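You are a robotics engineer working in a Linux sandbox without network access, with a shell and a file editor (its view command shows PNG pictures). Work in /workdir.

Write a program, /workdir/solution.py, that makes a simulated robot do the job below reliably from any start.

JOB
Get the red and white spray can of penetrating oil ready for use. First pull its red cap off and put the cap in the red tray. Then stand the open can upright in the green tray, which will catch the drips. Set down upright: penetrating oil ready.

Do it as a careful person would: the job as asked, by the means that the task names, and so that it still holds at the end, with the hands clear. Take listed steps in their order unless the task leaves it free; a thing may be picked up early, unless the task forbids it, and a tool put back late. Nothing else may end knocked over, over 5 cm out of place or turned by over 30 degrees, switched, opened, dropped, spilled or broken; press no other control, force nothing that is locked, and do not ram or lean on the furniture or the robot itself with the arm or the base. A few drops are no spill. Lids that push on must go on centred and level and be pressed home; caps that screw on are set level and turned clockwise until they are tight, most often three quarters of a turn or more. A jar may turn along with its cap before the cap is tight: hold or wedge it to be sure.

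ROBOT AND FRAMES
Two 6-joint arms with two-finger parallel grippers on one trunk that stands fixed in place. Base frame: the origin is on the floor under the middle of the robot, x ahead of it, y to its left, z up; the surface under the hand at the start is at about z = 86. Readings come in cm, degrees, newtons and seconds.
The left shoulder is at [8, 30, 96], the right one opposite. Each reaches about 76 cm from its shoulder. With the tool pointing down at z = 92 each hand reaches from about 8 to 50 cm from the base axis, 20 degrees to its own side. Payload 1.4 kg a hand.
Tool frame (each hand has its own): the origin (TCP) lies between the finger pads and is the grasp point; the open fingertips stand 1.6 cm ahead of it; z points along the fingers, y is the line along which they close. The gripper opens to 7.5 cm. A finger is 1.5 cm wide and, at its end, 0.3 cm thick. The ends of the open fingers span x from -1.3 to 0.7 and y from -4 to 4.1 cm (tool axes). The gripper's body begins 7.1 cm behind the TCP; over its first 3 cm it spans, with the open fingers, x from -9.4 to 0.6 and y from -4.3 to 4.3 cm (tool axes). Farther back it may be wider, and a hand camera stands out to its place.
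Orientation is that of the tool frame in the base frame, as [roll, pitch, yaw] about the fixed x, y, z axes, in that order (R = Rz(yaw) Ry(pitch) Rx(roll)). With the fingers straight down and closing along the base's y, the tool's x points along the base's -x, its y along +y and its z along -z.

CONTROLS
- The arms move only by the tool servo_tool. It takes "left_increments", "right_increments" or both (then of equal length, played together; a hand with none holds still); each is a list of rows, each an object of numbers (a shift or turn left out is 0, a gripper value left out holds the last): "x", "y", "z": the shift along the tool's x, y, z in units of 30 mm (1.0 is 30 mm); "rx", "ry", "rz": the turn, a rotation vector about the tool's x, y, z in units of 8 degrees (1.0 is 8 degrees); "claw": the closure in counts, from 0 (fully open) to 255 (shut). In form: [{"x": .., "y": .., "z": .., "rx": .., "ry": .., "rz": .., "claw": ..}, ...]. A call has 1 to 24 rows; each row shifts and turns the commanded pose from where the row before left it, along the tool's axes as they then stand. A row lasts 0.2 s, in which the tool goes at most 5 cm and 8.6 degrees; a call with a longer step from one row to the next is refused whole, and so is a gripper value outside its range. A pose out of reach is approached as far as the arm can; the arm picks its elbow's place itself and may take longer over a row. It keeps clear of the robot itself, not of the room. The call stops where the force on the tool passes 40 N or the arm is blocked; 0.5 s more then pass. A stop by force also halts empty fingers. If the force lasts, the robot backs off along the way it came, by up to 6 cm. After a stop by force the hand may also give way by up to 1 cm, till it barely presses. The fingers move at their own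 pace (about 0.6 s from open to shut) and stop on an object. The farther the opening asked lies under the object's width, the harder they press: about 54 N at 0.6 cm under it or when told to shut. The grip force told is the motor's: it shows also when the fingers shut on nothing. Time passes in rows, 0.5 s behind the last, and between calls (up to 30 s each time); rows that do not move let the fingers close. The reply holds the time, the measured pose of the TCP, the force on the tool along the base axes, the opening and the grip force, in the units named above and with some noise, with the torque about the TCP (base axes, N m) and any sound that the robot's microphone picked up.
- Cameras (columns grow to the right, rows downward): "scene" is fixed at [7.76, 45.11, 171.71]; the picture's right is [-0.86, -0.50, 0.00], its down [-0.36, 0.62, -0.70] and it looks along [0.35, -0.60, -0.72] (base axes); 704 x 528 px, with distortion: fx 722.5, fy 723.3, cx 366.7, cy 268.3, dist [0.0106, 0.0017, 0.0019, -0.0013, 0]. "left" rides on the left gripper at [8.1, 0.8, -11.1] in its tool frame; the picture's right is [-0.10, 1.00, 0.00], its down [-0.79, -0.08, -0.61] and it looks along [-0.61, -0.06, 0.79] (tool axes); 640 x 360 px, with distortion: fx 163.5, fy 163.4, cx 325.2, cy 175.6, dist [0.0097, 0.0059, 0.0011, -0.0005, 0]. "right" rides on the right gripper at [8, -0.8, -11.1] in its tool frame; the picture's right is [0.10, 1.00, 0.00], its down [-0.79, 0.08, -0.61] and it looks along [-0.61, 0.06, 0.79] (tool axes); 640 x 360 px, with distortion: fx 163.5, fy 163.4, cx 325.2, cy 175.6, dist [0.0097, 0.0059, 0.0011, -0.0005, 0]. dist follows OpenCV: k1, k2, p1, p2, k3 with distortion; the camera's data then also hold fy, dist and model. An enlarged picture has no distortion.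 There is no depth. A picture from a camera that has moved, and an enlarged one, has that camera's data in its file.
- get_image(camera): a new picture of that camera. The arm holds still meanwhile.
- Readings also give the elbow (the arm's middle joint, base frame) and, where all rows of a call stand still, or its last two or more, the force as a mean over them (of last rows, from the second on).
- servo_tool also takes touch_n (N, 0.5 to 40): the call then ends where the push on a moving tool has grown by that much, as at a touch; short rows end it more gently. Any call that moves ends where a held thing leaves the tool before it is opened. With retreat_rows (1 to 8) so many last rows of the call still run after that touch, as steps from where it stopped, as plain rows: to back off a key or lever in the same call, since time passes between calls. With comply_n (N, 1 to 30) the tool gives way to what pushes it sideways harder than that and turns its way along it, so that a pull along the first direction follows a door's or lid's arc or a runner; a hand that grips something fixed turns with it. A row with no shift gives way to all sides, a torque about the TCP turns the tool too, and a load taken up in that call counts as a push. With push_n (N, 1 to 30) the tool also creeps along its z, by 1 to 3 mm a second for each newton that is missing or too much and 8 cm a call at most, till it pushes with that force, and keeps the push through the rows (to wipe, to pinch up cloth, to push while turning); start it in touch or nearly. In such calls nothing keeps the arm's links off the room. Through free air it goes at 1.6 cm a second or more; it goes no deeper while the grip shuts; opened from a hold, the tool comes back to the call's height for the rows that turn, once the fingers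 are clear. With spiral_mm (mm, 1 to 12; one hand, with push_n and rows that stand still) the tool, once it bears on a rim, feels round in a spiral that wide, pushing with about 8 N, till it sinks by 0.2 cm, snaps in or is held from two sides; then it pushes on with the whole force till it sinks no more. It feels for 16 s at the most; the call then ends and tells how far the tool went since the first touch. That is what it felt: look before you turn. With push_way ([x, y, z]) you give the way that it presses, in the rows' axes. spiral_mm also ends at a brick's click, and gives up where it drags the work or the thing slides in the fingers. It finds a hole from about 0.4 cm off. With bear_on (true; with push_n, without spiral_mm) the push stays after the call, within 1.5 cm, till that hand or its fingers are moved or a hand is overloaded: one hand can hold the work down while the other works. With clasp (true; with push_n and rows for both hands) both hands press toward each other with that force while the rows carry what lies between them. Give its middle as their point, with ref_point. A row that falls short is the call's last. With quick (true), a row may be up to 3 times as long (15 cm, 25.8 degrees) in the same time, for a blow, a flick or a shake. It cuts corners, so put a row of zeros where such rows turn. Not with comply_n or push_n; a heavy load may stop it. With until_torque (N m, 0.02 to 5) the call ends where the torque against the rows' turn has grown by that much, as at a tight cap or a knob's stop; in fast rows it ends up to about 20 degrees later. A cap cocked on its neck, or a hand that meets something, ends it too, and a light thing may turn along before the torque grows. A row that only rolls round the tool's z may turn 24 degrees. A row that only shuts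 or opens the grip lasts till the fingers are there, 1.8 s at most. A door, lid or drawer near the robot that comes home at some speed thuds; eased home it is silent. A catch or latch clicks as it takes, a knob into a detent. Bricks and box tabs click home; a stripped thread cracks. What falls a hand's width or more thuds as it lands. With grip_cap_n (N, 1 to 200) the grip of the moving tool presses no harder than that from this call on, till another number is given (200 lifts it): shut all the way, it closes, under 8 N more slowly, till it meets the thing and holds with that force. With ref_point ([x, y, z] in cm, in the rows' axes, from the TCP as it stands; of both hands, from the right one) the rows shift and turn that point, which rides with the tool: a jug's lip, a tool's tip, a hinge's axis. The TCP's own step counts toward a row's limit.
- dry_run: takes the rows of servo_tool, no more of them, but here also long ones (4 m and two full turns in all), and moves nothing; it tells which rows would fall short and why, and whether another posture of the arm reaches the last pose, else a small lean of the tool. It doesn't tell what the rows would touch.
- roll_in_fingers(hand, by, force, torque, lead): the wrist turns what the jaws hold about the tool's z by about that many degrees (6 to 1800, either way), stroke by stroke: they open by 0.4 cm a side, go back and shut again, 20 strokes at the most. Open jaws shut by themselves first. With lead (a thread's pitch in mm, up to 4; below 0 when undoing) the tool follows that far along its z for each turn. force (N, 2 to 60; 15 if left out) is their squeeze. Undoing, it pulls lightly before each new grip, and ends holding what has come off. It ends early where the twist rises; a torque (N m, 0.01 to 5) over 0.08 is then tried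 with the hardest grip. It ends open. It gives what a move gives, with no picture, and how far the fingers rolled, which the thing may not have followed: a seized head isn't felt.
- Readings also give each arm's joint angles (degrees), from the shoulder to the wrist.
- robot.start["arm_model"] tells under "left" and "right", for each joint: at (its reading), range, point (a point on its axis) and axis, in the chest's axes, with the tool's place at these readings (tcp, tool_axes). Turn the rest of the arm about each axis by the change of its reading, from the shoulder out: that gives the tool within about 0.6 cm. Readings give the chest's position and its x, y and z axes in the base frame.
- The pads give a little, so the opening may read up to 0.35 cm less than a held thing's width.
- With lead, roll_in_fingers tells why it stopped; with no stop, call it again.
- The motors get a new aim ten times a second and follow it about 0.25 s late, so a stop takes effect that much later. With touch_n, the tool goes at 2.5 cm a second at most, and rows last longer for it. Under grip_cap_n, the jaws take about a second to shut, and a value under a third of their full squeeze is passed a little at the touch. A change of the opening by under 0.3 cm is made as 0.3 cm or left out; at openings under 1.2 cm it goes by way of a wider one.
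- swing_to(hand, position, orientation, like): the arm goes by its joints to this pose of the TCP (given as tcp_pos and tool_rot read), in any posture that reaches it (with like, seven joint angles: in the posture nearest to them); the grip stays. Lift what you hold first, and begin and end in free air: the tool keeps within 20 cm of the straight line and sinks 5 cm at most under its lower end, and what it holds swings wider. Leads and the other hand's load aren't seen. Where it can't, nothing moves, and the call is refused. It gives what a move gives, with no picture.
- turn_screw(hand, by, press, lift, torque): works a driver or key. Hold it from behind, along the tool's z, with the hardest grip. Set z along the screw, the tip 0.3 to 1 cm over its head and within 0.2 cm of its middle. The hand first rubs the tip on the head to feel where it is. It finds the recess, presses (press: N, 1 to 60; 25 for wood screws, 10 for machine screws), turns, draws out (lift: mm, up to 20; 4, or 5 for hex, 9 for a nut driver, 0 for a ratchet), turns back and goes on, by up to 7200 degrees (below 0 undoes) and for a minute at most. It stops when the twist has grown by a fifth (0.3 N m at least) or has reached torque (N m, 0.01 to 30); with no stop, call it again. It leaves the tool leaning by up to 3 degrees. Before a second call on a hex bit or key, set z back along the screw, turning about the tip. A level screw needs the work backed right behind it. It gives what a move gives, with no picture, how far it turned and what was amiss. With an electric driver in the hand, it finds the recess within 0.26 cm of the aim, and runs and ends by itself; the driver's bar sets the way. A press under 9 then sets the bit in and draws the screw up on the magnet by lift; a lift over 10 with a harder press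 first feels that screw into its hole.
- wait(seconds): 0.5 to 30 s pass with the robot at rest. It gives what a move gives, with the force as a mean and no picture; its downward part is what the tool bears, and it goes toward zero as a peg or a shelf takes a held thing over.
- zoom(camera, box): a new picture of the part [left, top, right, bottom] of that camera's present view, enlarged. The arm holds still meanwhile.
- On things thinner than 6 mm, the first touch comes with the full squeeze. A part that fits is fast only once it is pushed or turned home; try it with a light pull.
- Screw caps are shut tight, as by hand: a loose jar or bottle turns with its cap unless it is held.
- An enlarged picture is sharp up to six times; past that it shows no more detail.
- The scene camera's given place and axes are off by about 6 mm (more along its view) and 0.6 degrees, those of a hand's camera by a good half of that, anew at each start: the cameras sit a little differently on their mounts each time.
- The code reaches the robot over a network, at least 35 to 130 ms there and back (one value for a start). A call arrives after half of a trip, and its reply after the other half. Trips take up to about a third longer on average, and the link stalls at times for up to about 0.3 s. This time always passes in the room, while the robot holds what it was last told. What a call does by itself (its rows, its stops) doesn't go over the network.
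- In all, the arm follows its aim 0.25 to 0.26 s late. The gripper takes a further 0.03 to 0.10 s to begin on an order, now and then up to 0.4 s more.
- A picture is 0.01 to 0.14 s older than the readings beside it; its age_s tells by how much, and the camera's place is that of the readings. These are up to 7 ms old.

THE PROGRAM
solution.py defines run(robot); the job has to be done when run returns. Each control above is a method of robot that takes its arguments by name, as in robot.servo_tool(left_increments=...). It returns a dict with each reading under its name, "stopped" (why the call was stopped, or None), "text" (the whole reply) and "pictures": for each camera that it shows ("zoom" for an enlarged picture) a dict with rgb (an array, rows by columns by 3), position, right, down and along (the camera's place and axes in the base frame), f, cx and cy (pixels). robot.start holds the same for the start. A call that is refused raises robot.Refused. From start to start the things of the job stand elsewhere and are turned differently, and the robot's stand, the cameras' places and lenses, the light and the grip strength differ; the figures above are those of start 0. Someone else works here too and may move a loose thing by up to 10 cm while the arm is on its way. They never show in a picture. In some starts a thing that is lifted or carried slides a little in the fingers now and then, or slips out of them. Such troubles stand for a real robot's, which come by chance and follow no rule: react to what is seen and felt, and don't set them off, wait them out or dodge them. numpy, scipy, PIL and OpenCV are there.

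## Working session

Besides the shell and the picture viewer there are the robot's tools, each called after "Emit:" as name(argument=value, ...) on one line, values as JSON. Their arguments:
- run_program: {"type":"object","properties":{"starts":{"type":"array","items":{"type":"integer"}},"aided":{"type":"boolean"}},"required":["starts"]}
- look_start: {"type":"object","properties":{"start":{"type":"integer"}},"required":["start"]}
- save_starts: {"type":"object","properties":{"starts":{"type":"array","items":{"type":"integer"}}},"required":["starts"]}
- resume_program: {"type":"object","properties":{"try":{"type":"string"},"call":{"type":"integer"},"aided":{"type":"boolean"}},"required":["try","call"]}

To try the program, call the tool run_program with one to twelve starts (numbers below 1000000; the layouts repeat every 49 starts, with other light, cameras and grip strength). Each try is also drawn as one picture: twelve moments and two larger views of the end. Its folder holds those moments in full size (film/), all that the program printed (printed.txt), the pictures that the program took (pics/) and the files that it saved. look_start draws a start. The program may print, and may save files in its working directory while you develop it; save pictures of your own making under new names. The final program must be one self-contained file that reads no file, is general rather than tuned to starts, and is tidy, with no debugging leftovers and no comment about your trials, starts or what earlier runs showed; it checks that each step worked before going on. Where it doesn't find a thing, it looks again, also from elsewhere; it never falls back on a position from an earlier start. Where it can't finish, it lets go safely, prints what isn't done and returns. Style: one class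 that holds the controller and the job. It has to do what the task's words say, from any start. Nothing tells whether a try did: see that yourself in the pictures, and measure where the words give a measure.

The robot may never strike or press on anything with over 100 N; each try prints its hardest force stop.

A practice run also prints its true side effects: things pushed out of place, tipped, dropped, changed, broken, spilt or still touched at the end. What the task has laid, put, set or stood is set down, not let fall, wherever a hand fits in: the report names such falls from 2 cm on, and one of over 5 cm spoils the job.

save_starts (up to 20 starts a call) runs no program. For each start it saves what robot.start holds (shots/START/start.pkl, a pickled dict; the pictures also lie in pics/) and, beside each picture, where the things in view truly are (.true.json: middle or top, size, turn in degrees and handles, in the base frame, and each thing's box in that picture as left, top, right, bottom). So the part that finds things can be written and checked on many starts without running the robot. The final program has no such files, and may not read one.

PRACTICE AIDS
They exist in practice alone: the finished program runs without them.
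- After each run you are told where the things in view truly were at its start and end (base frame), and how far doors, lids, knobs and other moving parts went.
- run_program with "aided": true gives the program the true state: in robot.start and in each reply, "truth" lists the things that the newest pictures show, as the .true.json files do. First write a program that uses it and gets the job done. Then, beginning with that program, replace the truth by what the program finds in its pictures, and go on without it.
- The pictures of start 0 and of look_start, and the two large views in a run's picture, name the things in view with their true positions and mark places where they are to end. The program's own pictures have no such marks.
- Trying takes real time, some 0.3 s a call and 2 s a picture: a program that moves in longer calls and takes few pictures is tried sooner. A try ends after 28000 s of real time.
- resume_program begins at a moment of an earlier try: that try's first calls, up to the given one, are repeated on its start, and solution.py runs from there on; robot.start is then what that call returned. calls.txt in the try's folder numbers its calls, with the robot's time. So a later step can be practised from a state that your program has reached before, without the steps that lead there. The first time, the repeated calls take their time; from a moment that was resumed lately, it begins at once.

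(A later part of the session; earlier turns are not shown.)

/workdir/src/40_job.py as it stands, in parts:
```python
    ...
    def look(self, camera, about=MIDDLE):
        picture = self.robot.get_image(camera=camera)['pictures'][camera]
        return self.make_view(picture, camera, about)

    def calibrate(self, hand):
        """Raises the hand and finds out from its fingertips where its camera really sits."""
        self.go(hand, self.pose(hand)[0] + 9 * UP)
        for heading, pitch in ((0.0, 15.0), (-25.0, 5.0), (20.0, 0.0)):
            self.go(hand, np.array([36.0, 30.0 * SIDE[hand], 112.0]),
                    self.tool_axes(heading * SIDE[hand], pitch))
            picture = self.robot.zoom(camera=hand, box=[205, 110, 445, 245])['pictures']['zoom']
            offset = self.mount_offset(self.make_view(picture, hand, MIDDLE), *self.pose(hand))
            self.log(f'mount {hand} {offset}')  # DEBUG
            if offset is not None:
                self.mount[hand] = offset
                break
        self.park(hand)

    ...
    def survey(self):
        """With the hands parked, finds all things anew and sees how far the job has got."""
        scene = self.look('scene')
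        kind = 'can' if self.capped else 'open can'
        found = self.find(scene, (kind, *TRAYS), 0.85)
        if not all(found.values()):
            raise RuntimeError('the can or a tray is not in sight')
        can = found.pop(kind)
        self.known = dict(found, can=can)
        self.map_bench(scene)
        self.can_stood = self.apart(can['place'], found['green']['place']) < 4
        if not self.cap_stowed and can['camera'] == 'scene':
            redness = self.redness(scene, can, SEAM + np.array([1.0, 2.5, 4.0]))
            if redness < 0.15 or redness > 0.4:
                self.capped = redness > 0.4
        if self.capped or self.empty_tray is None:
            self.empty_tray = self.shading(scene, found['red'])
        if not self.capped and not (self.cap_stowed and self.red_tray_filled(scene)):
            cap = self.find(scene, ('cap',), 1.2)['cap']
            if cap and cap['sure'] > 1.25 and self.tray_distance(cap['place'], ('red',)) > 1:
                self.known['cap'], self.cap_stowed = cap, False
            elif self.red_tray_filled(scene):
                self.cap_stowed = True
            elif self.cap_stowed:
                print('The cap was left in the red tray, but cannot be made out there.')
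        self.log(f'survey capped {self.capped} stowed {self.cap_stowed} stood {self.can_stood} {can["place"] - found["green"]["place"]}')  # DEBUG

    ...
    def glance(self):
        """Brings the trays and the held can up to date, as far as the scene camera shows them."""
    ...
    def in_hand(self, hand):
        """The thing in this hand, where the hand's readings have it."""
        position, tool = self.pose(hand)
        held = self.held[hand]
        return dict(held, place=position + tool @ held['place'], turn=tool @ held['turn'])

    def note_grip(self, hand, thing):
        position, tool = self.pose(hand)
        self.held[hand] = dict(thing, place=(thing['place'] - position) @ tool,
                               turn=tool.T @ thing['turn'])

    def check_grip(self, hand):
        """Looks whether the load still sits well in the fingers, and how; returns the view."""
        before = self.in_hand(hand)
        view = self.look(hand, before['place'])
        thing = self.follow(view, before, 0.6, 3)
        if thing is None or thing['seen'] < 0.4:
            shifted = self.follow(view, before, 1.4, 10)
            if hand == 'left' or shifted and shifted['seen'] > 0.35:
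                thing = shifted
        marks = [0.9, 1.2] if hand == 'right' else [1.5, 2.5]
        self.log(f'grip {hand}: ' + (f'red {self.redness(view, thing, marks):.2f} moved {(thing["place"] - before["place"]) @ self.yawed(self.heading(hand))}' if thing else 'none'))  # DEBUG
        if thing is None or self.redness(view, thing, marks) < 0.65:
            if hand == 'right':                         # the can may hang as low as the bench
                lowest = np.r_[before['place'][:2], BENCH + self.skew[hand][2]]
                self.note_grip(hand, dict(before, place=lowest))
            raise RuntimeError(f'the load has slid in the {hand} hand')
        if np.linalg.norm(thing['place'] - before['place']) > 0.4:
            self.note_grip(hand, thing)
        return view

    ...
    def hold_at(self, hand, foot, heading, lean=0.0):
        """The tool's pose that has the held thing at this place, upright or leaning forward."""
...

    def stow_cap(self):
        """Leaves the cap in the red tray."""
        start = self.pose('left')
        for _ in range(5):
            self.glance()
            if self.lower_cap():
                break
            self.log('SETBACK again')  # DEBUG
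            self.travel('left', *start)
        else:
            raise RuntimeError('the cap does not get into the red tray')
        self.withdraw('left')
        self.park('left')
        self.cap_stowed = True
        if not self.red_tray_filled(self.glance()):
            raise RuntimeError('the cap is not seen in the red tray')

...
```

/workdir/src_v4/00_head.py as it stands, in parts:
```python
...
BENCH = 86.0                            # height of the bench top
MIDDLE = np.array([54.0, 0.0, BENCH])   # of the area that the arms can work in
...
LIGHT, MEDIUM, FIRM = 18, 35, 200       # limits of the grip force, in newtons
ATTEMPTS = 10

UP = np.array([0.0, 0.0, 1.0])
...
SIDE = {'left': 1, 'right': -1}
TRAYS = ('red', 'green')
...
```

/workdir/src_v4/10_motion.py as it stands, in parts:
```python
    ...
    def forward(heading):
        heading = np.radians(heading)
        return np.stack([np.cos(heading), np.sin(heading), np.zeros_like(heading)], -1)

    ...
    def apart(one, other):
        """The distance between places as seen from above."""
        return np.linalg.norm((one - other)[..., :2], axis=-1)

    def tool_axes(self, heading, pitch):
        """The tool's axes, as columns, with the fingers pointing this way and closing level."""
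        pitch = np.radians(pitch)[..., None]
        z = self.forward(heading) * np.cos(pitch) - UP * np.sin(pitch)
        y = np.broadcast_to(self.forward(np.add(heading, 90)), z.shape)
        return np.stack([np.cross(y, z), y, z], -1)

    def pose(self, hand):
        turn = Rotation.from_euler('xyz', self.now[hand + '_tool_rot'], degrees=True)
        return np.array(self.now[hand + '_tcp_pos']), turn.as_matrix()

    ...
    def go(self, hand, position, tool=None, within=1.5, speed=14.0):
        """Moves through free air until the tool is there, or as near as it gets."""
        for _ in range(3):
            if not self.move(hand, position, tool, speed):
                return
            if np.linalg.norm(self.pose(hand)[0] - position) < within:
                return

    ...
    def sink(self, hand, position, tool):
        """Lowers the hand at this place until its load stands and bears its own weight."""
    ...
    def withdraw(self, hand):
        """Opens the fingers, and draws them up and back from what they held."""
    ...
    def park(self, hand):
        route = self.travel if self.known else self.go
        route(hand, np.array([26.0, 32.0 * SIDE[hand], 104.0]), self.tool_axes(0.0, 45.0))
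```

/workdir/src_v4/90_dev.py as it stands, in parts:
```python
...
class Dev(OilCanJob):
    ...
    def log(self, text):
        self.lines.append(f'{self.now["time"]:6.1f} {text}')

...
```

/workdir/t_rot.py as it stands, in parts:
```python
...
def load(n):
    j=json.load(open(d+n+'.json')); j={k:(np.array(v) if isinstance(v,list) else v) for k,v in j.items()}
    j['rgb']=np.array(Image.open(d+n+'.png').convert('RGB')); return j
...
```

```bash
cd /workdir && cat src/20_vision.py src/25_calib.py
```

```text
    # ------------------------------------------------------------------ pictures

    @staticmethod
    def project(view, points):
        """Pixels and depths of points given in the base frame."""
        local = (points - view['eye']) @ view['axes']
        depth = np.maximum(local[..., 2], 1.0)
        return local[..., :2] / depth[..., None] * view['f'] + view['centre'], depth

    @staticmethod
    def sample(image, pixels):
        """Values of an image at these pixels, zero outside it."""
        where = np.moveaxis(pixels[..., ::-1], -1, 0)
        if image.ndim == 2:
            return ndimage.map_coordinates(image, where, order=1)
        return np.stack([ndimage.map_coordinates(image[..., i], where, order=1)
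                         for i in range(image.shape[2])], -1)

    def make_view(self, picture, camera, about):
        """A picture without distortion, with colour maps judged against the bench near `about`."""
        rgb = picture['rgb']
        shown = np.ones(rgb.shape[:2], np.float32)
        f, cx, cy = picture['f'], picture['cx'], picture['cy']
        if 'dist' in picture:
            lens = np.array([[f, 0, cx], [0, picture['fy'], cy], [0, 0, 1]])
            ideal = np.array([[f, 0, cx], [0, f, cy], [0, 0, 1]])
            rgb, shown = (cv2.undistort(image, lens, np.array(picture['dist'], float), None, ideal)
                          for image in (rgb, shown))
        axes = np.column_stack([picture['right'], picture['down'], picture['along']])
        rgb = cv2.GaussianBlur(rgb.astype(np.float32), (0, 0), 0.6)
        view = {'camera': camera, 'rgb': rgb, 'f': f, 'centre': np.array([cx, cy]), 'axes': axes,
                'eye': picture['position'] + axes @ self.mount[camera],
                'shown': ndimage.minimum_filter(shown, 5, mode='constant')}
        view['level'] = np.eye(3) if camera == 'scene' else self.level(camera, self.heading(camera))
        log = np.log(rgb + 8)
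        tint = np.dstack([log[..., 1] - log[..., 0], log[..., 1] - log[..., 2], log[..., 1]])
        ground = self.grid(np.r_[about[:2], BENCH], 22, 1.0)
        seen = self.sample(tint, self.project(view, ground)[0])
        seen = seen[(seen[:, :2].sum(1) > 0.14) & (seen[:, 0] > 0.03) & (seen[:, 2] > 4.0)]
        if len(seen) > 100:
            self.bench_tint[camera] = np.median(seen, 0)
        a, b, light = np.moveaxis(tint - self.bench_tint[camera], -1, 0)
        view['red'] = np.clip((-a - 0.45) / 0.25, 0, 1) * np.clip((0.45 - b) / 0.15, 0, 1)
        view['green'] = np.clip((np.minimum(a, b) - 0.05) / 0.1, 0, 1)
        for colour in TRAYS:                            # the trays bear white labels
            view[colour] = np.maximum(view[colour], ndimage.binary_fill_holes(view[colour] > 0.9))
        view['bench'] = np.clip(1.8 - np.hypot(a, b) / 0.08, 0, 1) * (light > -0.42)
        paler = (-a - b) / self.bench_tint[camera][:2].sum()
        view['label'] = np.clip((rgb[..., 0] - 70) / 30, 0, 1) * np.clip((paler - 0.35) / 0.2, 0, 1)
        view['metal'] = view['label']
        return view

    # ------------------------------------------------------------------ finding things

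    @staticmethod
    def grid(centre, radius, step, heights=(0.0,)):
        """Points on a square grid within a radius of the centre, at these heights over it."""
        ticks = np.arange(-int(radius / step), int(radius / step) + 1) * step
        points = np.stack(np.meshgrid(ticks, ticks, heights), -1).reshape(-1, 3)
        return centre + points[np.hypot(points[:, 0], points[:, 1]) <= radius]

    @staticmethod
    def ring(radius, height, angles):
        """Points on level circles round the z axis; the angles are in radians."""
        return np.stack(np.broadcast_arrays(radius * np.cos(angles), radius * np.sin(angles),
                                            height), -1).reshape(-1, 3)

    def round_probes(self, kind, eye_height):
        """Points on and around a can or cap, x toward the camera, with the colours to expect."""
        front = np.radians([-45, -15, 15, 45])
        flanks = np.radians([-90, 90])

        def rings(radius, heights, angles):
            return self.ring(radius, np.array(heights, float)[:, None], angles)

        probes = []
        if kind != 'open can':
            foot = SEAM if kind == 'can' else 0.0
            far = 0.0 if eye_height < foot + CAP_HEIGHT else np.pi
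            above = rings(RADIUS, [foot + CAP_HEIGHT + 1.2], front + far)
            beside = rings(RADIUS + 1.2, foot + np.array([1, 2, 3, 4]), flanks)
            probes += [(rings(RADIUS, foot + np.array([0.9, 2.3, 3.7]), front), {'red': 1.0}),
                       (np.vstack([above, beside]), {'red': -0.7})]
        elif eye_height > CAN_TOP:
            dome = self.ring(2.3, 13.8, np.arange(8) * np.pi / 4)
            above = rings(RADIUS, [16.5], front + np.pi)
            beside = rings(RADIUS + 1.2, [11, 13], flanks)
            probes += [(dome, {'label': 0.9, 'red': -0.5, 'bench': -0.9}),
                       (np.vstack([above, beside]), {'label': -0.7})]
        if kind == 'cap':
            probes.append((rings(RADIUS + 1.5, [0.0], front), {'red': -0.5}))
        else:
            probes += [(rings(RADIUS, [7, 9.5, 11.8], front),
                        {'label': 0.7, 'red': -0.7, 'bench': -0.7}),
                       (rings(RADIUS, [np.mean(BAND)], front), {'red': 0.6, 'bench': -0.4}),
                       (rings(RADIUS + 1.2, [1, 3, 5], flanks), {'label': -0.3})]
        return probes

    def tray_probes(self, colour, yaw, toward_eye):
        """Points inside and just outside a tray's outline, with the colours to expect."""
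        turn = self.yawed(yaw)
        ticks = np.linspace(-4.3, 4.3, 4)
        inside = np.stack(np.meshgrid(ticks, ticks, [0.3, 2.7]), -1).reshape(-1, 3) @ turn.T
        outside = []
        for quarter in range(4):
            wall = self.yawed(yaw + 90 * quarter)
            height = 0.0 if wall[:, 0] @ toward_eye > 0 else TRAY_RIM
            outside += [wall @ [6.8, along, height] for along in ticks]
        return [(inside, {colour: 1.0, 'bench': -1.0}), (np.array(outside), {colour: -1.0})]

    def search(self, view, kind, about, radius):
        """Yields the three likeliest places of a thing's foot on a grid, as (score, place, yaw)."""
        distance = np.linalg.norm(about - view['eye'])
        heights = [0.0] if view['camera'] == 'scene' else np.linspace(-0.12, 0.12, 7) * distance
        places = self.grid(about, radius, 0.7 if radius < 20 else 1.0, heights)
        toward = (view['eye'] - places) * [1, 1, 0]
        toward /= np.linalg.norm(toward, axis=1, keepdims=True) + 1e-9
        if kind in TRAYS:
            frames = np.eye(3)[None]
            trials = [(yaw, self.tray_probes(kind, yaw, view['eye'] - about))
                      for yaw in range(0, 90, 18)]
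        else:
            frames = np.stack([toward, np.cross(UP, toward), 0 * toward + UP], 1)
            trials = [(0, self.round_probes(kind, view['eye'][2] - about[2]))]
        scores = np.zeros((len(trials), len(places)))
        for score, (_, probes) in zip(scores, trials):
            for points, colours in probes:
                pixels = self.project(view, places[:, None] + points @ frames)[0]
                expected = sum(weight * view[name] for name, weight in colours.items())
                score += self.sample(expected, pixels).mean(1)
            score /= sum(max(0, *colours.values()) for _, colours in probes)
        merit = scores - 0.3 * np.linalg.norm(places - about, axis=1) / radius
        if kind == 'cap':                               # the red tray's corners look much like it
            merit[:, self.tray_distance(places, ('red',)) < 2.0] = -np.inf
        for _ in range(3):
            trial, top = np.unravel_index(np.argmax(merit), merit.shape)
            yield scores[trial, top], places[top], trials[trial][0]
            merit[:, np.linalg.norm(places - places[top], axis=1) < 2.0] = -np.inf

    @staticmethod
    def silhouette(points, eye):
        """The closed outline of a convex cloud of points as seen from the eye."""
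        ahead = points.mean(0) - eye
        ahead /= np.linalg.norm(ahead)
        across = np.linalg.svd(ahead[None])[2][1:]
        flat = (points - eye) @ across.T / ((points - eye) @ ahead)[:, None]
        order = cv2.convexHull(flat.astype(np.float32) * 1000, returnPoints=False).ravel()
        return points[np.r_[order, order[0]]]

    def outline(self, kind, eye):
        """A thing's visible edges in its own frame: a list of (polyline, inner point, colour)."""
        if kind in TRAYS:
            heights = np.array([[0.0], [TRAY_RIM]])
            corners = [self.ring(0.5, heights, np.radians([0, 45, 90]) + i * np.pi / 2)
                       + np.r_[(TRAY - 0.5) * sign, 0]
                       for i, sign in enumerate([(1, 1), (-1, 1), (-1, -1), (1, -1)])]
            return [(self.silhouette(np.vstack(corners), eye), UP * TRAY_RIM / 2, kind)]
        if kind == 'lying cap':
            ends = self.ring(RADIUS, np.array([[-0.5], [0.5]]) * CAP_HEIGHT, CIRCLE)
            return [(self.silhouette(ends[:, ::-1] + UP * RADIUS, eye), UP * RADIUS, 'red')]
        facing = np.arctan2(eye[1], eye[0])
        spread = np.arccos(min(RADIUS / np.hypot(eye[0], eye[1]), 0.95))
        near = facing + spread * np.linspace(-0.8, 0.8, 13)

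        def flanks(low, high, colour):
            return [(self.ring(RADIUS, np.array([low, high]), facing + sign * spread),
                     UP * (low + high) / 2, colour) for sign in (-1, 1)]

        def crest(profile, colour):
            shape = np.vstack([[RADIUS, 0.0], profile])
            rim = self.silhouette(self.ring(shape[:, :1], shape[:, 1:], facing + CIRCLE), eye)[:-1]
            rim = np.roll(rim, -np.argmin(rim[:, 2]), 0)
            return rim[rim[:, 2] > 0], UP * (profile[0, 1] - 1.5), colour

        edges = []
        if kind != 'open can':
            foot = SEAM if kind == 'can' else 0.0
            top = foot + CAP_HEIGHT
            edges += flanks(foot + 0.3, top - 0.7, 'red')
            edges += [crest([RADIUS, top] - np.array([[0, 0.6], [0.18, 0.18], [0.6, 0]]), 'red'),
                      (self.ring(RADIUS, foot, near), self.ring(2.5, top - 2, facing)[0], 'red')]
        elif eye[2] > CAN_TOP:
            edges.append(crest(DOME, 'metal'))
        if kind != 'cap':
            middle = self.ring(2.5, 3.0, facing)[0]
            edges += flanks(BAND[0] + 0.1, BAND[1], 'red') + flanks(BAND[1], SEAM - 0.5, 'label')
            edges.append((self.ring(RADIUS, BAND[0], near), middle, 'red'))
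        return edges

    def edge_points(self, view, kind, place, turn, span):
        """Looks across the expected outline for the true one.

        Returns points of the outline in the thing's frame, the pixels at which they were found,
        the outward normals there, and how clear each edge is.
        """
        points, ahead, inner, colours = [], [], [], []
        for line, middle, colour in self.outline(kind, (view['eye'] - place) @ turn):
            run = np.r_[0, np.cumsum(np.linalg.norm(np.diff(line, axis=0), axis=1))]
            spacing = 0.7 if colour == 'label' else min(0.35, run[-1] / 6)
            at = np.arange(0.1, run[-1] - 0.05, spacing)
            for store, shift in ((points, 0.0), (ahead, 0.05)):
                store.append(np.column_stack([np.interp(at + shift, run, c) for c in line.T]))
            inner += [middle] * len(at)
            colours += [colour] * len(at)
        points, colours = np.vstack(points), np.array(colours)
        pixels, depth = self.project(view, place + points @ turn.T)
        along = self.project(view, place + np.vstack(ahead) @ turn.T)[0] - pixels
        normals = along[:, ::-1] * [1, -1] / (np.linalg.norm(along, axis=1, keepdims=True) + 1e-9)
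        outward = pixels - self.project(view, place + np.array(inner) @ turn.T)[0]
        normals *= np.sign((normals * outward).sum(1))[:, None]
        blur = 6                                        # half pixels on each side of an edge
        reach = int(2 * span * view['f'] / np.median(depth)) + 2
        offsets = np.arange(-reach - blur, reach + blur + 1) / 2
        lines = pixels[:, None] + offsets[:, None] * normals[:, None]
        member = np.zeros(lines.shape[:2])
        for colour in set(colours):
            member[colours == colour] = self.sample(view[colour], lines[colours == colour])
        drop = -ndimage.correlate1d(member, np.sign(np.arange(-blur, blur + 1)) / blur, axis=1)
        drop[:, :blur] = drop[:, -blur:] = 0
        best = np.argmax(drop * (1 - 0.5 * (offsets / offsets[-1]) ** 2), 1)
        rows = np.arange(len(points))
        window = np.clip(best[:, None] + np.arange(-blur, blur + 1), 0, len(offsets) - 1)
        patch = lines[rows[:, None], window]
        shades = self.sample(view['rgb'], patch)
        shades = np.where(np.isin(colours, ('label', 'metal'))[:, None, None], shades,
                          shades - shades.mean(2, keepdims=True))
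        first, last = shades[:, :2].mean(1), shades[:, -2:].mean(1)
        share = np.einsum('nkc,nc->nk', shades - last[:, None], first - last)
        share = np.clip(share / (((first - last) ** 2).sum(1)[:, None] + 1e-6), 0, 1)
        found = pixels + (offsets[best] + (share.sum(1) - blur - 0.5) / 2)[:, None] * normals
        shown = self.sample(view['shown'], patch).min(1) > 0.99
        trusted = shown & ((colours != 'label') | (span < 0.9))    # the print has edges of its own
        return points, found, normals, np.clip(drop[rows, best] * 2 - 0.5, 0, 1) * trusted

    def refine(self, view, thing, shift, tilt, yaw, spans):
        """Fits a thing's pose to the edges in a picture, and notes the share of them that fit.

        `shift`, `tilt` and `yaw` tell how far the given pose may be off, `spans` how far to look
        for the edges in each round. The scene camera is too far off to tell a thing's height.
        """
        kind = thing['kind']
        rise = 0.01 if view['camera'] == 'scene' else shift
        yaw = yaw if kind in (*TRAYS, 'lying cap') else 0.01
        spread = np.r_[shift, shift, rise, np.radians([tilt, tilt, yaw])]
        state = np.zeros(6)

        def pose(x):
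            return thing['place'] + x[:3], Rotation.from_rotvec(x[3:]).as_matrix() @ thing['turn']

        def misfit(x):
            place, turn = pose(x)
            return ((self.project(view, place + points @ turn.T)[0] - found) * normals).sum(1)

        for span in spans:
            points, found, normals, clear = self.edge_points(view, kind, *pose(state), span)
            per_cm = view['f'] / self.project(view, pose(state)[0])[1]
            noise = max(0.6, 0.2 * span * per_cm)
            for _ in range(5):
                error = misfit(state)
                slope = np.column_stack([(misfit(state + 1e-4 * e) - error) / 1e-4
                                         for e in np.eye(6)])
                weight = 0.3 * clear / (1 + (error / noise) ** 2) ** 2 / noise ** 2
                state = state - np.linalg.solve(
                    slope.T @ (weight[:, None] * slope) + np.diag(spread ** -2.0),
                    slope.T @ (weight * error) + state / spread ** 2)
        fitting = (clear > 0.3) & (np.abs(misfit(state)) < max(1.2, 0.15 * per_cm))
        return dict(thing, place=pose(state)[0], turn=pose(state)[1], seen=fitting.mean())

    def locate(self, view, kind, about, radius):
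        """Finds a thing within a radius of `about`; None if it isn't there.

        Its 'score' tells how well the colours match, 'seen' how much of the outline does, and
        'sure' is the sum of both.
        """
        tilt = 0.01 if view['camera'] == 'scene' else 3
        fits = []
        for score, place, yaw in self.search(view, kind, about, radius):
            guesses = [(kind, yaw)]
            if kind in TRAYS:
                guesses.append((kind, yaw + 90))
            if kind == 'cap':
                guesses += [('lying cap', axis) for axis in range(0, 180, 30)]
            for shape, angle in guesses:
                guess = {'kind': shape, 'place': place, 'turn': view['level'] @ self.yawed(angle)}
                fit = self.refine(view, guess, 3, tilt, 20, (1.5, 1.0, 0.6, 0.4))
                fits.append(dict(fit, score=score, sure=score + fit['seen'], camera=view['camera']))
        merits = [fit['sure'] - 0.3 * np.linalg.norm(fit['place'] - about) / radius for fit in fits]
        thing = fits[np.argmax(merits)]
        self.note(view, thing, thing['score'])  # DEBUG
        return thing if thing['score'] > 0.25 and thing['sure'] > 0.6 else None

    def follow(self, view, thing, shift, tilt):
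        """Fits a thing again that should be close to where it was; None if it isn't there."""
        thing = self.refine(view, thing, shift, tilt, 4, (0.4 + shift, 0.5, 0.35))
        self.note(view, thing, None)  # DEBUG
        return thing if thing['seen'] > 0.15 else None

    def redness(self, view, thing, heights):
        """The greatest share of red round the near side of a can or cap at one of these heights.

        It is NaN if one of the heights is out of the picture.
        """
        eye = (view['eye'] - thing['place']) @ thing['turn']
        angles = np.arctan2(eye[1], eye[0]) + np.linspace(-1.0, 1.0, 21)
        points = self.ring(RADIUS, np.array(heights)[:, None], angles).reshape(len(heights), -1, 3)
        pixels = self.project(view, thing['place'] + points @ thing['turn'].T)[0]
        shown = self.sample(view['shown'], pixels) > 0.99
        counts = np.where(shown.sum(1) > 6, shown.sum(1), np.nan)
        return np.max((self.sample(view['red'], pixels) * shown).sum(1) / counts)

    def shading(self, view, tray):
        """The brightness over the middle of a tray."""
        pixels = self.project(view, self.grid(tray['place'], 3.5, 0.25, [TRAY_RIM]))[0]
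        return np.log(self.sample(view['rgb'], pixels).sum(1) + 20)

    def mount_offset(self, view, tcp, tool):
        """How far a hand camera sits off its given place, judged by the open fingertips."""
        grey = view['rgb'].mean(2)
        rays, tips = [], []
        for sign in (1, -1):
            corners = tcp + (FINGER_END * [1, sign, 1]) @ tool.T
            tips.append(corners[0])
            pixels = self.project(view, corners)[0]
            pattern = np.full((50, 50), 200, np.uint8)
            for face, shade in (([0, 3, 4, 5], 110), ([0, 1, 2, 3], 30)):
                polygon = np.int32((pixels[face] - pixels[0] + [25, 14]) * 16)
                cv2.fillPoly(pattern, [polygon], shade, cv2.LINE_AA, 4)
            left, top = np.int32(pixels[0]) - [55, 44]
            fit = cv2.matchTemplate(grey[top:top + 110, left:left + 110], np.float32(pattern),
                                    cv2.TM_CCOEFF_NORMED)
            if fit.max() < 0.8:
                return None
            row, column = np.unravel_index(np.argmax(fit), fit.shape)
            rays.append(([left + 25 + column, top + 14 + row] - view['centre']) / view['f'])
        system = np.vstack([np.column_stack([np.eye(2), -ray]) for ray in rays])
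        local = (np.array(tips) - view['eye']) @ view['axes']
        wanted = (local[:, :2] - local[:, 2:] * rays).ravel()
        offset = np.linalg.lstsq(system, wanted, rcond=None)[0]
        misfit = np.abs(system @ offset - wanted).max()
        return offset if misfit < 0.12 and np.linalg.norm(offset) < 2.0 else None
```

```bash
cd /workdir && cat src/30_plan.py src/90_dev.py 95_trouble.py sm.py; ls runs | tail -30
```

```text
    # ------------------------------------------------------------------ planning

    @staticmethod
    def slack(hand, position, tool):
        """Degrees left to the nearest joint limit at this pose; below zero it is out of reach."""
        upper, lower, link = 26.4, 25.23, 7.4
        x, y, z = np.moveaxis(tool, -1, 0)
        wrist = position - 16.64 * z - 4.38 * x - [6, 30 * SIDE[hand], 96]
        out = np.hypot(wrist[..., 0], wrist[..., 1])
        radial = wrist * [1, 1, 0] / out[..., None]
        swing = np.arcsin(np.clip((z * np.cross(UP, radial)).sum(-1), -1, 1))
        dip = np.arctan2(-z[..., 2], (z * radial).sum(-1))
        u, v = out - 2 - link * np.cos(dip), wrist[..., 2] + link * np.sin(dip)
        reach = np.hypot(u, v)
        cosine = (reach ** 2 - upper ** 2 - lower ** 2) / (2 * upper * lower)
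        bend = np.arccos(np.clip(cosine, -1, 1))
        shoulder = np.arctan2(u, v) - np.arctan2(lower * np.sin(bend), upper + lower * np.cos(bend))
        unrolled = -np.sin(dip)[..., None] * radial - np.cos(dip)[..., None] * UP
        roll = np.arctan2((y * unrolled).sum(-1), (x * unrolled).sum(-1))
        angles = np.broadcast_arrays(swing, dip, bend, shoulder, roll)
        swing, dip, bend, shoulder, roll = np.degrees(angles)
        return np.min([4 * (upper + lower - reach), 2 * (80 - abs(swing)), 118 - abs(roll),
                       88 - abs(dip + 76.2 - shoulder - bend), 156 - bend, shoulder + 88], 0)

    def tray_distance(self, points, colours=TRAYS):
        """How far points lie, seen from above, from the nearest of these trays."""
        distances = []
        for colour in colours:
            tray = self.known[colour]
            beyond = np.abs((points - tray['place']) @ tray['turn'])[..., :2] - TRAY.max()
            distances.append(np.linalg.norm(np.maximum(beyond, 0), axis=-1))
        return np.min(distances, 0)

    def camera_room(self, position, tool, run_up=0.0):
        """The room between the trays and a hand's camera, which hangs under the level hand."""
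        corner = position + tool @ CAMERA_CORNER
        back = tool[..., 2] * [1, 1, 0]
        beside = np.minimum(self.tray_distance(corner), self.tray_distance(corner - run_up * back))
        return np.maximum(beside - 1.8, 1.6 * (corner[..., 2] - BENCH - TRAY_RIM))

    def map_bench(self, view):
        """Maps how far each spot lies inside the bench's edge, and where other things lie."""
        can, ticks = self.known['can']['place'], np.arange(-50.0, 51.0)
        ground = MIDDLE + np.stack(np.meshgrid(ticks, ticks, [0.0]), -1)[:, :, 0]
        bare = self.sample(view['bench'], self.project(view, ground)[0]) > 0.4
        hidden = self.tray_distance(ground) < 1.0
        sure = ndimage.binary_opening(bare, iterations=3) | (self.tray_distance(ground) == 0)
        top = np.zeros(bare.shape, np.uint8)
        cv2.fillConvexPoly(top, cv2.convexHull(np.int32(np.argwhere(sure)[:, ::-1])), 1)
        for height in np.arange(0, CAN_TOP + 1):
            sight = ground + (view['eye'] - ground) * height / (view['eye'][2] - BENCH)
            hidden |= self.apart(sight, can) < RADIUS + 1
            if height <= TRAY_RIM:
                hidden |= self.tray_distance(sight) < 1.0
        doubtful = ndimage.binary_opening((top > 0) & ~bare & ~hidden, np.ones((2, 2)))
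        self.inside_edge = ndimage.distance_transform_edt(top)
        self.clutter = ndimage.uniform_filter(doubtful.astype(float), 9)

    def on_map(self, layer, points):
        return self.sample(layer, (points - MIDDLE)[..., :2] + 50)

    def rate(self, hand, foot, headings, pitch, height):
        """How well a hand can take or leave a thing at this place from each of these headings."""
        tool, ahead = self.tool_axes(headings, pitch), self.forward(headings)
        grip = foot + UP * height
        slack = np.min([self.slack(hand, grip - back * ahead + up * UP, tool) + back / 2
                        for back, up in ((0, 0), (0, 5), (12, 5))], 0)
        room = self.camera_room(grip, tool, 4.0)
        if hand == 'left':
            can = self.known['can']['place'] - grip
            nearest = np.clip(ahead @ can, -30, -6)[:, None] * ahead
            room = np.minimum(room, self.apart(can, nearest) - 9)
        sight = np.min([self.tray_distance(foot - back * ahead) for back in (3, 6, 9)], 0)
        score = np.minimum(np.minimum(slack / 20, room / 3.5), 1)
        score -= np.interp(sight, [1, 3], [0.6, 0])
        for tried in self.failed[hand]:
            score -= np.interp(np.abs(headings - tried), [0, 20], [0.2, 0])
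        return score - 0.3 * self.on_map(self.clutter, grip + tool @ CAMERA_CORNER)

    def best_heading(self, hand, foot, pitch, height, wish):
        """The best heading for a hand at this place, and its score; near `wish`, all else equal."""
        headings = -SIDE[hand] * np.arange(-50.0, 126.0, 5.0)
        scores = self.rate(hand, foot, headings, pitch, height) - 0.003 * np.abs(headings - wish)
        return headings[np.argmax(scores)], scores.max()

    def plan_pull(self, foot, pitch, height):
        """Where the can should stand, and how the hands should face, to pull the cap off."""
        spots = np.vstack([foot, self.grid(np.array([48.0, 4.0, foot[2]]), 22, 1.5)])
        shift = np.linalg.norm(spots - foot, axis=1)
        room = np.minimum(self.tray_distance(spots), self.on_map(self.inside_edge, spots)) - RADIUS
        cost = 0.2 + 0.004 * shift + 0.6 * self.on_map(self.clutter, spots)
        room[0], cost[0] = np.inf, 0.0
        headings = np.arange(65.0, 121.0, 4.0)[:, None]
        right = self.tool_axes(headings, pitch)
        grip = spots + UP * height
        comfort = np.minimum(self.slack('right', grip, right) / 15, room / 3.5)
        comfort = np.minimum(comfort, self.camera_room(grip, right) / 3.5)
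        cost = cost + 0.3 * self.on_map(self.clutter, grip + right @ CAMERA_CORNER)
        cap = spots + UP * (SEAM + CAP_GRIP)
        best = {'score': -np.inf}
        for angle, left_pitch in ((180, 35), (180, 27), (170, 35), (170, 27), (160, 27)):
            facing = headings - angle
            left, ahead = self.tool_axes(facing, left_pitch), self.forward(facing)
            slack = np.min([self.slack('left', cap + lift * UP - back * ahead, left)
                            for back, lift in ((0, 0), (0, 6), (10, 4))], 0)
            score = np.minimum(np.minimum(comfort, slack / 15), 1) - cost
            score -= 0.02 * (180 - angle) + 0.005 * (35 - left_pitch)
            i, j = np.unravel_index(np.argmax(score), score.shape)
            if score[i, j] > best['score']:
                best = {'score': score[i, j], 'spot': spots[j], 'stay': j == 0,
                        'right': headings[i, 0], 'left': facing[i, 0], 'left pitch': left_pitch}
        return best



import pickle, traceback
np.set_printoptions(precision=2, suppress=True, linewidth=200)


class Dev(OilCanJob):
    def __init__(self, robot):
        super().__init__(robot)
        self.pics, self.lines = [], []
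        self.calls = 0

    def log(self, text):
        self.lines.append(f'{self.now["time"]:6.1f} {text}')

    def note(self, view, thing, score):
        kind, place, turn, seen = thing['kind'], thing['place'], thing['turn'], thing['seen']
        entry = self.pics[view['index']]
        entry['fits'].append((kind, {'place': place, 'turn': turn, 'seen': seen, 'score': score}))
        name = {'can': 'penetrating oil can', 'open can': 'penetrating oil can', 'cap': 'lid', 'lying cap': 'lid', 'red': 'red reject tray', 'green': 'green pass tray'}[kind]
        true = [t for t in entry['truth'] or [] if t['name'] == name]
        err = place - (np.array(true[0]['centre']) - [0, 0, true[0]['size'][2] / 2]) if true else ''
        err = f'{err} tilt {true[0].get("tilt")}' if true and true[0].get('tilt') else err
        self.log(f'  #{view["index"]} {view["camera"]} {kind} {place} up {np.degrees(turn[:2, 2]).round(1)} seen {seen:.2f} score {score if score is None else round(score, 2)} err {err}')

    def make_view(self, picture, camera, about):
        view = super().make_view(picture, camera, about)
        view['index'] = len(self.pics); self.last = view
        self.pics.append(dict(pic=picture, cam=camera, tag=f'{self.now["time"]:.0f}s', truth=self.robot.truth, mount=self.mount[camera], about=about, fits=[],
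                              read={k: v for k, v in self.now.items() if k not in ('pictures', 'truth')}))
        return view

    def send(self, hand, rows, **options):
        result = super().send(hand, rows, **options)
        L = self.now
        extra = [l for l in L['text'].split('\n') if l and not l.startswith(('time', 'left_', 'right_', 'chest', 'left joints', 'right joints'))]
        p, R = self.pose(hand)
        aim = getattr(self, 'wanted', None); self.wanted = None
        lead = f'L{self.aim[hand][0] - p} ' if self.held[hand] else ''
        self.log(f'c{self.robot.count} {hand[0]} {p} h{self.heading(hand):.0f} p{-np.degrees(np.arcsin(R[2, 2])):.0f} r{np.degrees(np.arcsin(R[2, 1])):.0f} ' + (f'e{p - aim} ' if aim is not None else '')
                 + lead + f'F{np.array(L[hand + "_contact_force"]).round(0)} gap {L[hand + "_finger_gap"]} g{L[hand + "_grasp_force"]:.0f} {options.get("push_n", "")} {str(extra)[:260] if extra else ""}')
        return result

    def move(self, hand, position, *a, **k):
        self.wanted = position
        return super().move(hand, position, *a, **k)


class Spy:
    def __init__(self, robot):
        self.inner, self.truth, self.count = robot, None, 0

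    def __getattr__(self, name):
        value = getattr(self.inner, name)
        if name in ('start', 'Refused'):
            return value

        def call(**k):
            reply = value(**k)
            self.count += 1
            self.truth = reply.get('truth')
            return reply
        return call


def run(robot):
    job = Dev(Spy(robot))
    try:
        job.run()
    except Exception:
        job.log(traceback.format_exc()); print("CRASH", traceback.format_exc()[-200:])
    pickle.dump(job.pics, open('log.pkl', 'wb'))
    open('log.txt', 'w').write('\n'.join(job.lines) + '\n')


SCENARIOS = ['drop']


class Trouble(Dev):
    def once(self, name):
        if name in self.todo:
            self.todo.remove(name); self.log(f'SETBACK (staged {name})'); return True

    def shift(self):
        return self.forward(self.rng.uniform(0, 360)) * self.rng.uniform(6, 10)

    def hold_can(self):
        if self.once('can'):
            self.known['can']['place'] = self.known['can']['place'] + self.shift()
        return super().hold_can()

    def lower_cap(self):
        if self.once('red'):
            self.known['red'] = dict(self.known['red'], place=self.known['red']['place'] + self.shift())
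        if self.once('aside'):
            raise RuntimeError('staged')
        if self.once('drop'):
            self.send('left', [{'claw': 0}, {'x': 0.0}]); self.send('left', [{'claw': 255}, {'x': 0.0}])
        return super().lower_cap()

    def set_down(self, hand, *a):
        if hand == 'left' and self.once('lowdrop'):
            self.go('left', self.pose('left')[0] - 11 * self.forward(self.heading('left')))
            self.send('left', [{'claw': 0}, {'x': 0.0}]); self.send('left', [{'claw': 255}, {'x': 0.0}])
        if hand == 'left' and self.once('rim') or hand == 'right' and self.cap_stowed and self.once('canrim'):
            a = (a[0] + 3.2 * self.forward(self.rng.uniform(0, 360)), *a[1:])
            self.go(hand, *self.hold_at(hand, a[0] + 4.3 * UP, *a[1:]), 0.6)
        return super().set_down(hand, *a)

    def stand_can(self):
        if self.once('green'):
            self.known['green'] = dict(self.known['green'], place=self.known['green']['place'] + self.shift())
        return super().stand_can()


def run(robot):
    job = Trouble(Spy(robot))
    job.rng = np.random.default_rng(int(robot.start['pictures']['scene']['rgb'].sum()))
    job.todo = list(SCENARIOS)
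    try:
        job.run()
    except Exception:
        job.log(traceback.format_exc()); print("CRASH", traceback.format_exc()[-200:])
    pickle.dump(job.pics, open('log.pkl', 'wb'))
    open('log.txt', 'w').write('\n'.join(job.lines) + '\n')
# sm.py RUNPREFIX : one-line summaries
import sys,glob,re,pickle,numpy as np
for d in sorted(glob.glob(f'runs/{sys.argv[1]}_*'),key=lambda d:int(d.split('start')[1])):
    try: L=open(d+'/log.txt').read().split('\n')
    except: print(d,'no log'); continue
    g=lambda p:[m.group(1) for l in L for m in [re.search(p,l)] if m]
    print(d[5:], 't',L[-2][:6].strip(),'steps',g(r'pulled in (\d+)'),'sd',g(r'set down error (.*)'),'tip',g('tipped (.*)'),'fill',g(r'filled (.*)'),'fin',g(r'survey.*(\[.*)')[-1:], 'reach',len(g('(out of reach)')),'over',len(g('(travel over)')),g('SETBACK (.*)') or '')
038_start17035
038_start17379
038_start17723
038_start18067
038_start18411
038_start18755
038_start19099
038_start19443
038_start19789
039_start18411
040_start18411
040_start21
040_start22
040_start36
041_start101
041_start120
041_start19099
041_start22
042_start20028
042_start20063
042_start20111
042_start20142
042_start20219
042_start20238
042_start20303
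042_start20370
042_start20428
042_start20442
042_start20509
042_start20544
```

```bash
cd /workdir && cat t_rot.py && ls runs/042_start20509 runs/042_start20370 && cat runs/042_start20509/printed.txt && cat runs/042_start20370/printed.txt && ls shots | wc -l
```

```text
import json,numpy as np,solution as S
from PIL import Image
from scipy.spatial.transform import Rotation as Ro
np.set_printoptions(precision=1,suppress=True,linewidth=200)
d='runs/042_start20509/pics/'
def load(n):
    j=json.load(open(d+n+'.json')); j={k:(np.array(v) if isinstance(v,list) else v) for k,v in j.items()}
    j['rgb']=np.array(Image.open(d+n+'.png').convert('RGB')); return j
class R: start={}
class J(S.OilCanJob):
    def log(s,t): pass
    def note(s,v,t,sc): s.fits.append(t)
    def look(s,cam,about=None): return s.make_view(s.pic,cam,about)
    def at(s,n):
        s.pic=j=load(n); s.fits=[]
        A=np.column_stack([j['right'],j['down'],j['along']])
        T=np.column_stack([[-0.10,1,0],[-0.79,-0.08,-0.61],[-0.61,-0.06,0.79]])
        Rm=Ro.from_matrix(A@np.linalg.inv(T))
        s.now={'left_tcp_pos':j['position']-Rm.apply([8.1,.8,-11.1]),'left_tool_rot':Rm.as_euler('xyz',degrees=True)}
j=J(R()); j.at('116_left'); p,_=j.pose('left')
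v=j.look('left',p); c={'kind':'cap','place':p+.5*j.forward(j.heading('left'))-[0,0,2.9],'turn':j.yawed(j.heading('left'))}
c=j.refine(v,c,1,4,1,(1.2,.8,.5,.35)); j.note_grip('left',c); print(c['seen'],j.held['left']['place'])
tray=None
for n in (126,130,135,139,143,156,159,164,166,177,181,183,186,188):
    j.at(f'{n}_left')
    try: v=j.check_grip('left')
    except RuntimeError as e: print(n,e); continue
    out=f"{n} cap seen {[round(f['seen'],2) for f in j.fits]} held {j.held['left']['place']} gp {j.grip_pitch('left'):.0f}"
    if n in (126,156,177): tray=j.locate(v,'red',np.array([51.7,15.1,86]),14); print(out,'first',tray['place'],round(tray['score'],2),round(tray['seen'],2)); continue
    near=j.refine(v,tray,.5,1.5,4,(.9,.5,.35)); wide=j.locate(v,'red',tray['place'],5)
    print(out,'near',near['place'],round(near['seen'],2),'wide',wide and (wide['place'],round(wide['score'],2),round(wide['seen'],2)))
    tray=wide if wide and wide['seen']>near['seen']+.1 else near
runs/042_start20370:
calls.txt
film
film.png
pics
printed.txt
solution.py

runs/042_start20509:
calls.txt
film
film.png
pics
printed.txt
solution.py
Setback: the load has slid in the right hand.
Setback: the cap does not get into the red tray.
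Setback: the right hand has lost its load.
Setback: the right hand has lost its load.
Penetrating oil ready.
Setback: the can or a tray is not in sight.
Setback: the can or a tray is not in sight.
Setback: the can or a tray is not in sight.
Setback: the can or a tray is not in sight.
Setback: the open can has been moved.
Setback: the can or a tray is not in sight.
Setback: the can or a tray is not in sight.
Setback: the can or a tray is not in sight.
Setback: the can or a tray is not in sight.
Setback: the can or a tray is not in sight.
Not done: the can does not stand in the green tray.
40
```

```bash
cd /workdir && cp -r src src_v5 && python - <<'EOF'
import re
def sub(path, old, new, n=1):
    s = open(path).read()
    assert s.count(old) == n, (path, old, s.count(old))
    open(path, 'w').write(s.replace(old, new))

J = 'src/40_job.py'
sub('src/00_head.py', "ATTEMPTS = 10\n",
    "PARKED = np.array([26.0, 32.0, 104.0])  # of the left hand; the right one is its mirror image\nATTEMPTS = 10\n")
sub('src/10_motion.py', "np.array([26.0, 32.0 * SIDE[hand], 104.0])", "PARKED * [1, SIDE[hand], 1]")

sub(J, '''    def calibrate(self, hand):
''', '''    def overlook(self):
        """A view of the scene, for which a parked hand moves aside if it would hide something."""
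        eye = self.robot.start['pictures']['scene']['position']
        places = [MIDDLE] + [thing['place'] for thing in self.known.values()]
        sights = np.linspace(places, np.array([eye]), 50)
        hiding = []
        for hand, side in SIDE.items():
            position = self.pose(hand)[0] * [1, side, 1]
            wrist = (position + [-7, 0, 14]) * [1, side, 1]
            if self.apart(position, PARKED) < 3 and np.linalg.norm(sights - wrist, axis=2).min() < 10:
                self.go(hand, np.array([16.0, 50.0 * side, 104.0]), self.tool_axes(60.0 * side, 45.0))
                hiding.append(hand)
        scene = self.look('scene')
        for hand in hiding:
            self.park(hand)
        self.log(f'aside {hiding}') if hiding else 0  # DEBUG
        return scene

    def calibrate(self, hand):
''')
sub(J, '''        scene = self.look('scene')
        kind = 'can' if self.capped''', '''        scene = self.overlook()
        kind = 'can' if self.capped''')
sub(J, '''        scene = self.look('scene')
        for colour in TRAYS:''', '''        scene = self.overlook()
        for colour in TRAYS:''')

sub(J, '''        marks = [0.9, 1.2] if hand == 'right' else [1.5, 2.5]
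''', '''        if hand == 'left' and (thing is None or thing['seen'] < 0.42):
            self.log('SETBACK cap turned')  # DEBUG
            lowest = self.pose(hand)[0] + self.forward(self.heading(hand)) - 4.8 * UP
            self.note_grip(hand, dict(before, kind='lying cap', place=lowest))  # turned any way
            return view
        marks = [0.9, 1.2] if hand == 'right' else [1.5, 2.5]
''')

sub(J, '''    def stow_cap(self):
        """Leaves the cap in the red tray."""
        start = self.pose('left')
        for _ in range(5):
            self.glance()
''', '''    def make_way(self, anyhow):
        """Lets the can stand and parks the right hand, if that hand is close to the red tray."""
        heading, skew = self.heading('right'), self.skew['right']
        body = self.pose('right')[0] - np.outer(np.arange(17), self.forward(heading))
        self.log(f'crowd {self.apart(body, self.known["red"]["place"]).min():.1f}')  # DEBUG
        if anyhow or self.apart(body, self.known['red']['place']).min() < 11:
            foot = np.r_[self.known['can']['place'][:2], BENCH]
            self.sink('right', *self.hold_at('right', foot + skew, heading))
            self.known['can']['place'] = self.in_hand('right')['place'] - skew
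            self.withdraw('right')
            self.park('right')
            self.glance()

    def stow_cap(self):
        """Leaves the cap in the red tray."""
        start = self.pose('left')
        for failures in range(5):
            self.glance()
            if self.held['right']:
                self.make_way(failures > 1)
''')
EOF
./build.sh && awk 'length>100 && !/DEBUG/' src/[0-8]*.py
python - <<'EOF'
import glob, json, pickle, numpy as np
MID=np.array([54,0,86.])
out=[]
for f in glob.glob('/workdir/runs/*/pics/000_scene.json')+glob.glob('/workdir/shots/*/pics/000_scene.json'):
    j=json.load(open(f)); eye=np.array(j['position'])
    s=np.linspace(MID,eye,50)
    out.append((min(np.linalg.norm(s-[19,32*sd,118],axis=1).min() for sd in (1,-1)).round(1),f.split('/')[3],eye.round(0).tolist()))
out=sorted(set((a,b.split('start')[-1],tuple(c)) for a,b,c in out))
print(len(out)); [print(o) for o in out[:12]]
EOF
```

```text
1229 solution.py
            if self.apart(position, PARKED) < 3 and np.linalg.norm(sights - wrist, axis=2).min() < 10:
                self.go(hand, np.array([16.0, 50.0 * side, 104.0]), self.tool_axes(60.0 * side, 45.0))
104
(np.float64(10.8), '20370', (-29.0, 120.0, 193.0))
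(np.float64(18.7), '0', (8.0, 45.0, 172.0))
(np.float64(20.2), '10144', (-11.0, 55.0, 206.0))
(np.float64(20.2), '10835', (18.0, -49.0, 168.0))
(np.float64(21.2), '20063', (18.0, 86.0, 178.0))
(np.float64(22.1), '34', (4.0, 32.0, 173.0))
(np.float64(22.3), '1', (17.0, 51.0, 177.0))
(np.float64(23.4), '29', (27.0, -53.0, 166.0))
(np.float64(23.5), '20142', (17.0, -38.0, 172.0))
(np.float64(24.5), '36', (15.0, -34.0, 173.0))
(np.float64(25.6), '16347', (23.0, 43.0, 175.0))
(np.float64(27.0), '22', (35.0, 55.0, 166.0))
```

```bash
cd /workdir && python - <<'EOF'
def sub(path, old, new, n=1):
    s = open(path).read()
    assert s.count(old) == n, (path, old, s.count(old))
    open(path, 'w').write(s.replace(old, new))
J = 'src/40_job.py'
sub(J, '''        for hand, side in SIDE.items():
            position = self.pose(hand)[0] * [1, side, 1]
            wrist = (position + [-7, 0, 14]) * [1, side, 1]
            if self.apart(position, PARKED) < 3 and np.linalg.norm(sights - wrist, axis=2).min() < 10:
                self.go(hand, np.array([16.0, 50.0 * side, 104.0]), self.tool_axes(60.0 * side, 45.0))
                hiding.append(hand)
''', '''        for hand, side in SIDE.items():
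            position, mirror = self.pose(hand)[0], [1, side, 1]
            gap = np.linalg.norm(sights - position - TO_WRIST, axis=2).min()
            if self.apart(position, PARKED * mirror) < 3 and gap < 12:
                self.go(hand, ASIDE * mirror, self.tool_axes(60.0 * side, 45.0))
                hiding.append(hand)
''')
sub('src/00_head.py', "PARKED = np.array([26.0, 32.0, 104.0])  # of the left hand; the right one is its mirror image\n",
 """PARKED = np.array([26.0, 32.0, 104.0])  # places of the left hand; the right one's are mirrored
ASIDE = np.array([16.0, 50.0, 104.0])
TO_WRIST = np.array([-7.0, 0.0, 14.0])  # from the fingertips of a parked hand
""")
EOF
./build.sh && awk 'length>100 && !/DEBUG/' src/[0-8]*.py; python -c "
import numpy as np
print(np.linspace([np.zeros(3),np.ones(3)],np.array([[5,5,5.]]),50).shape)"
```

```text
1231 solution.py
(50, 2, 3)
```

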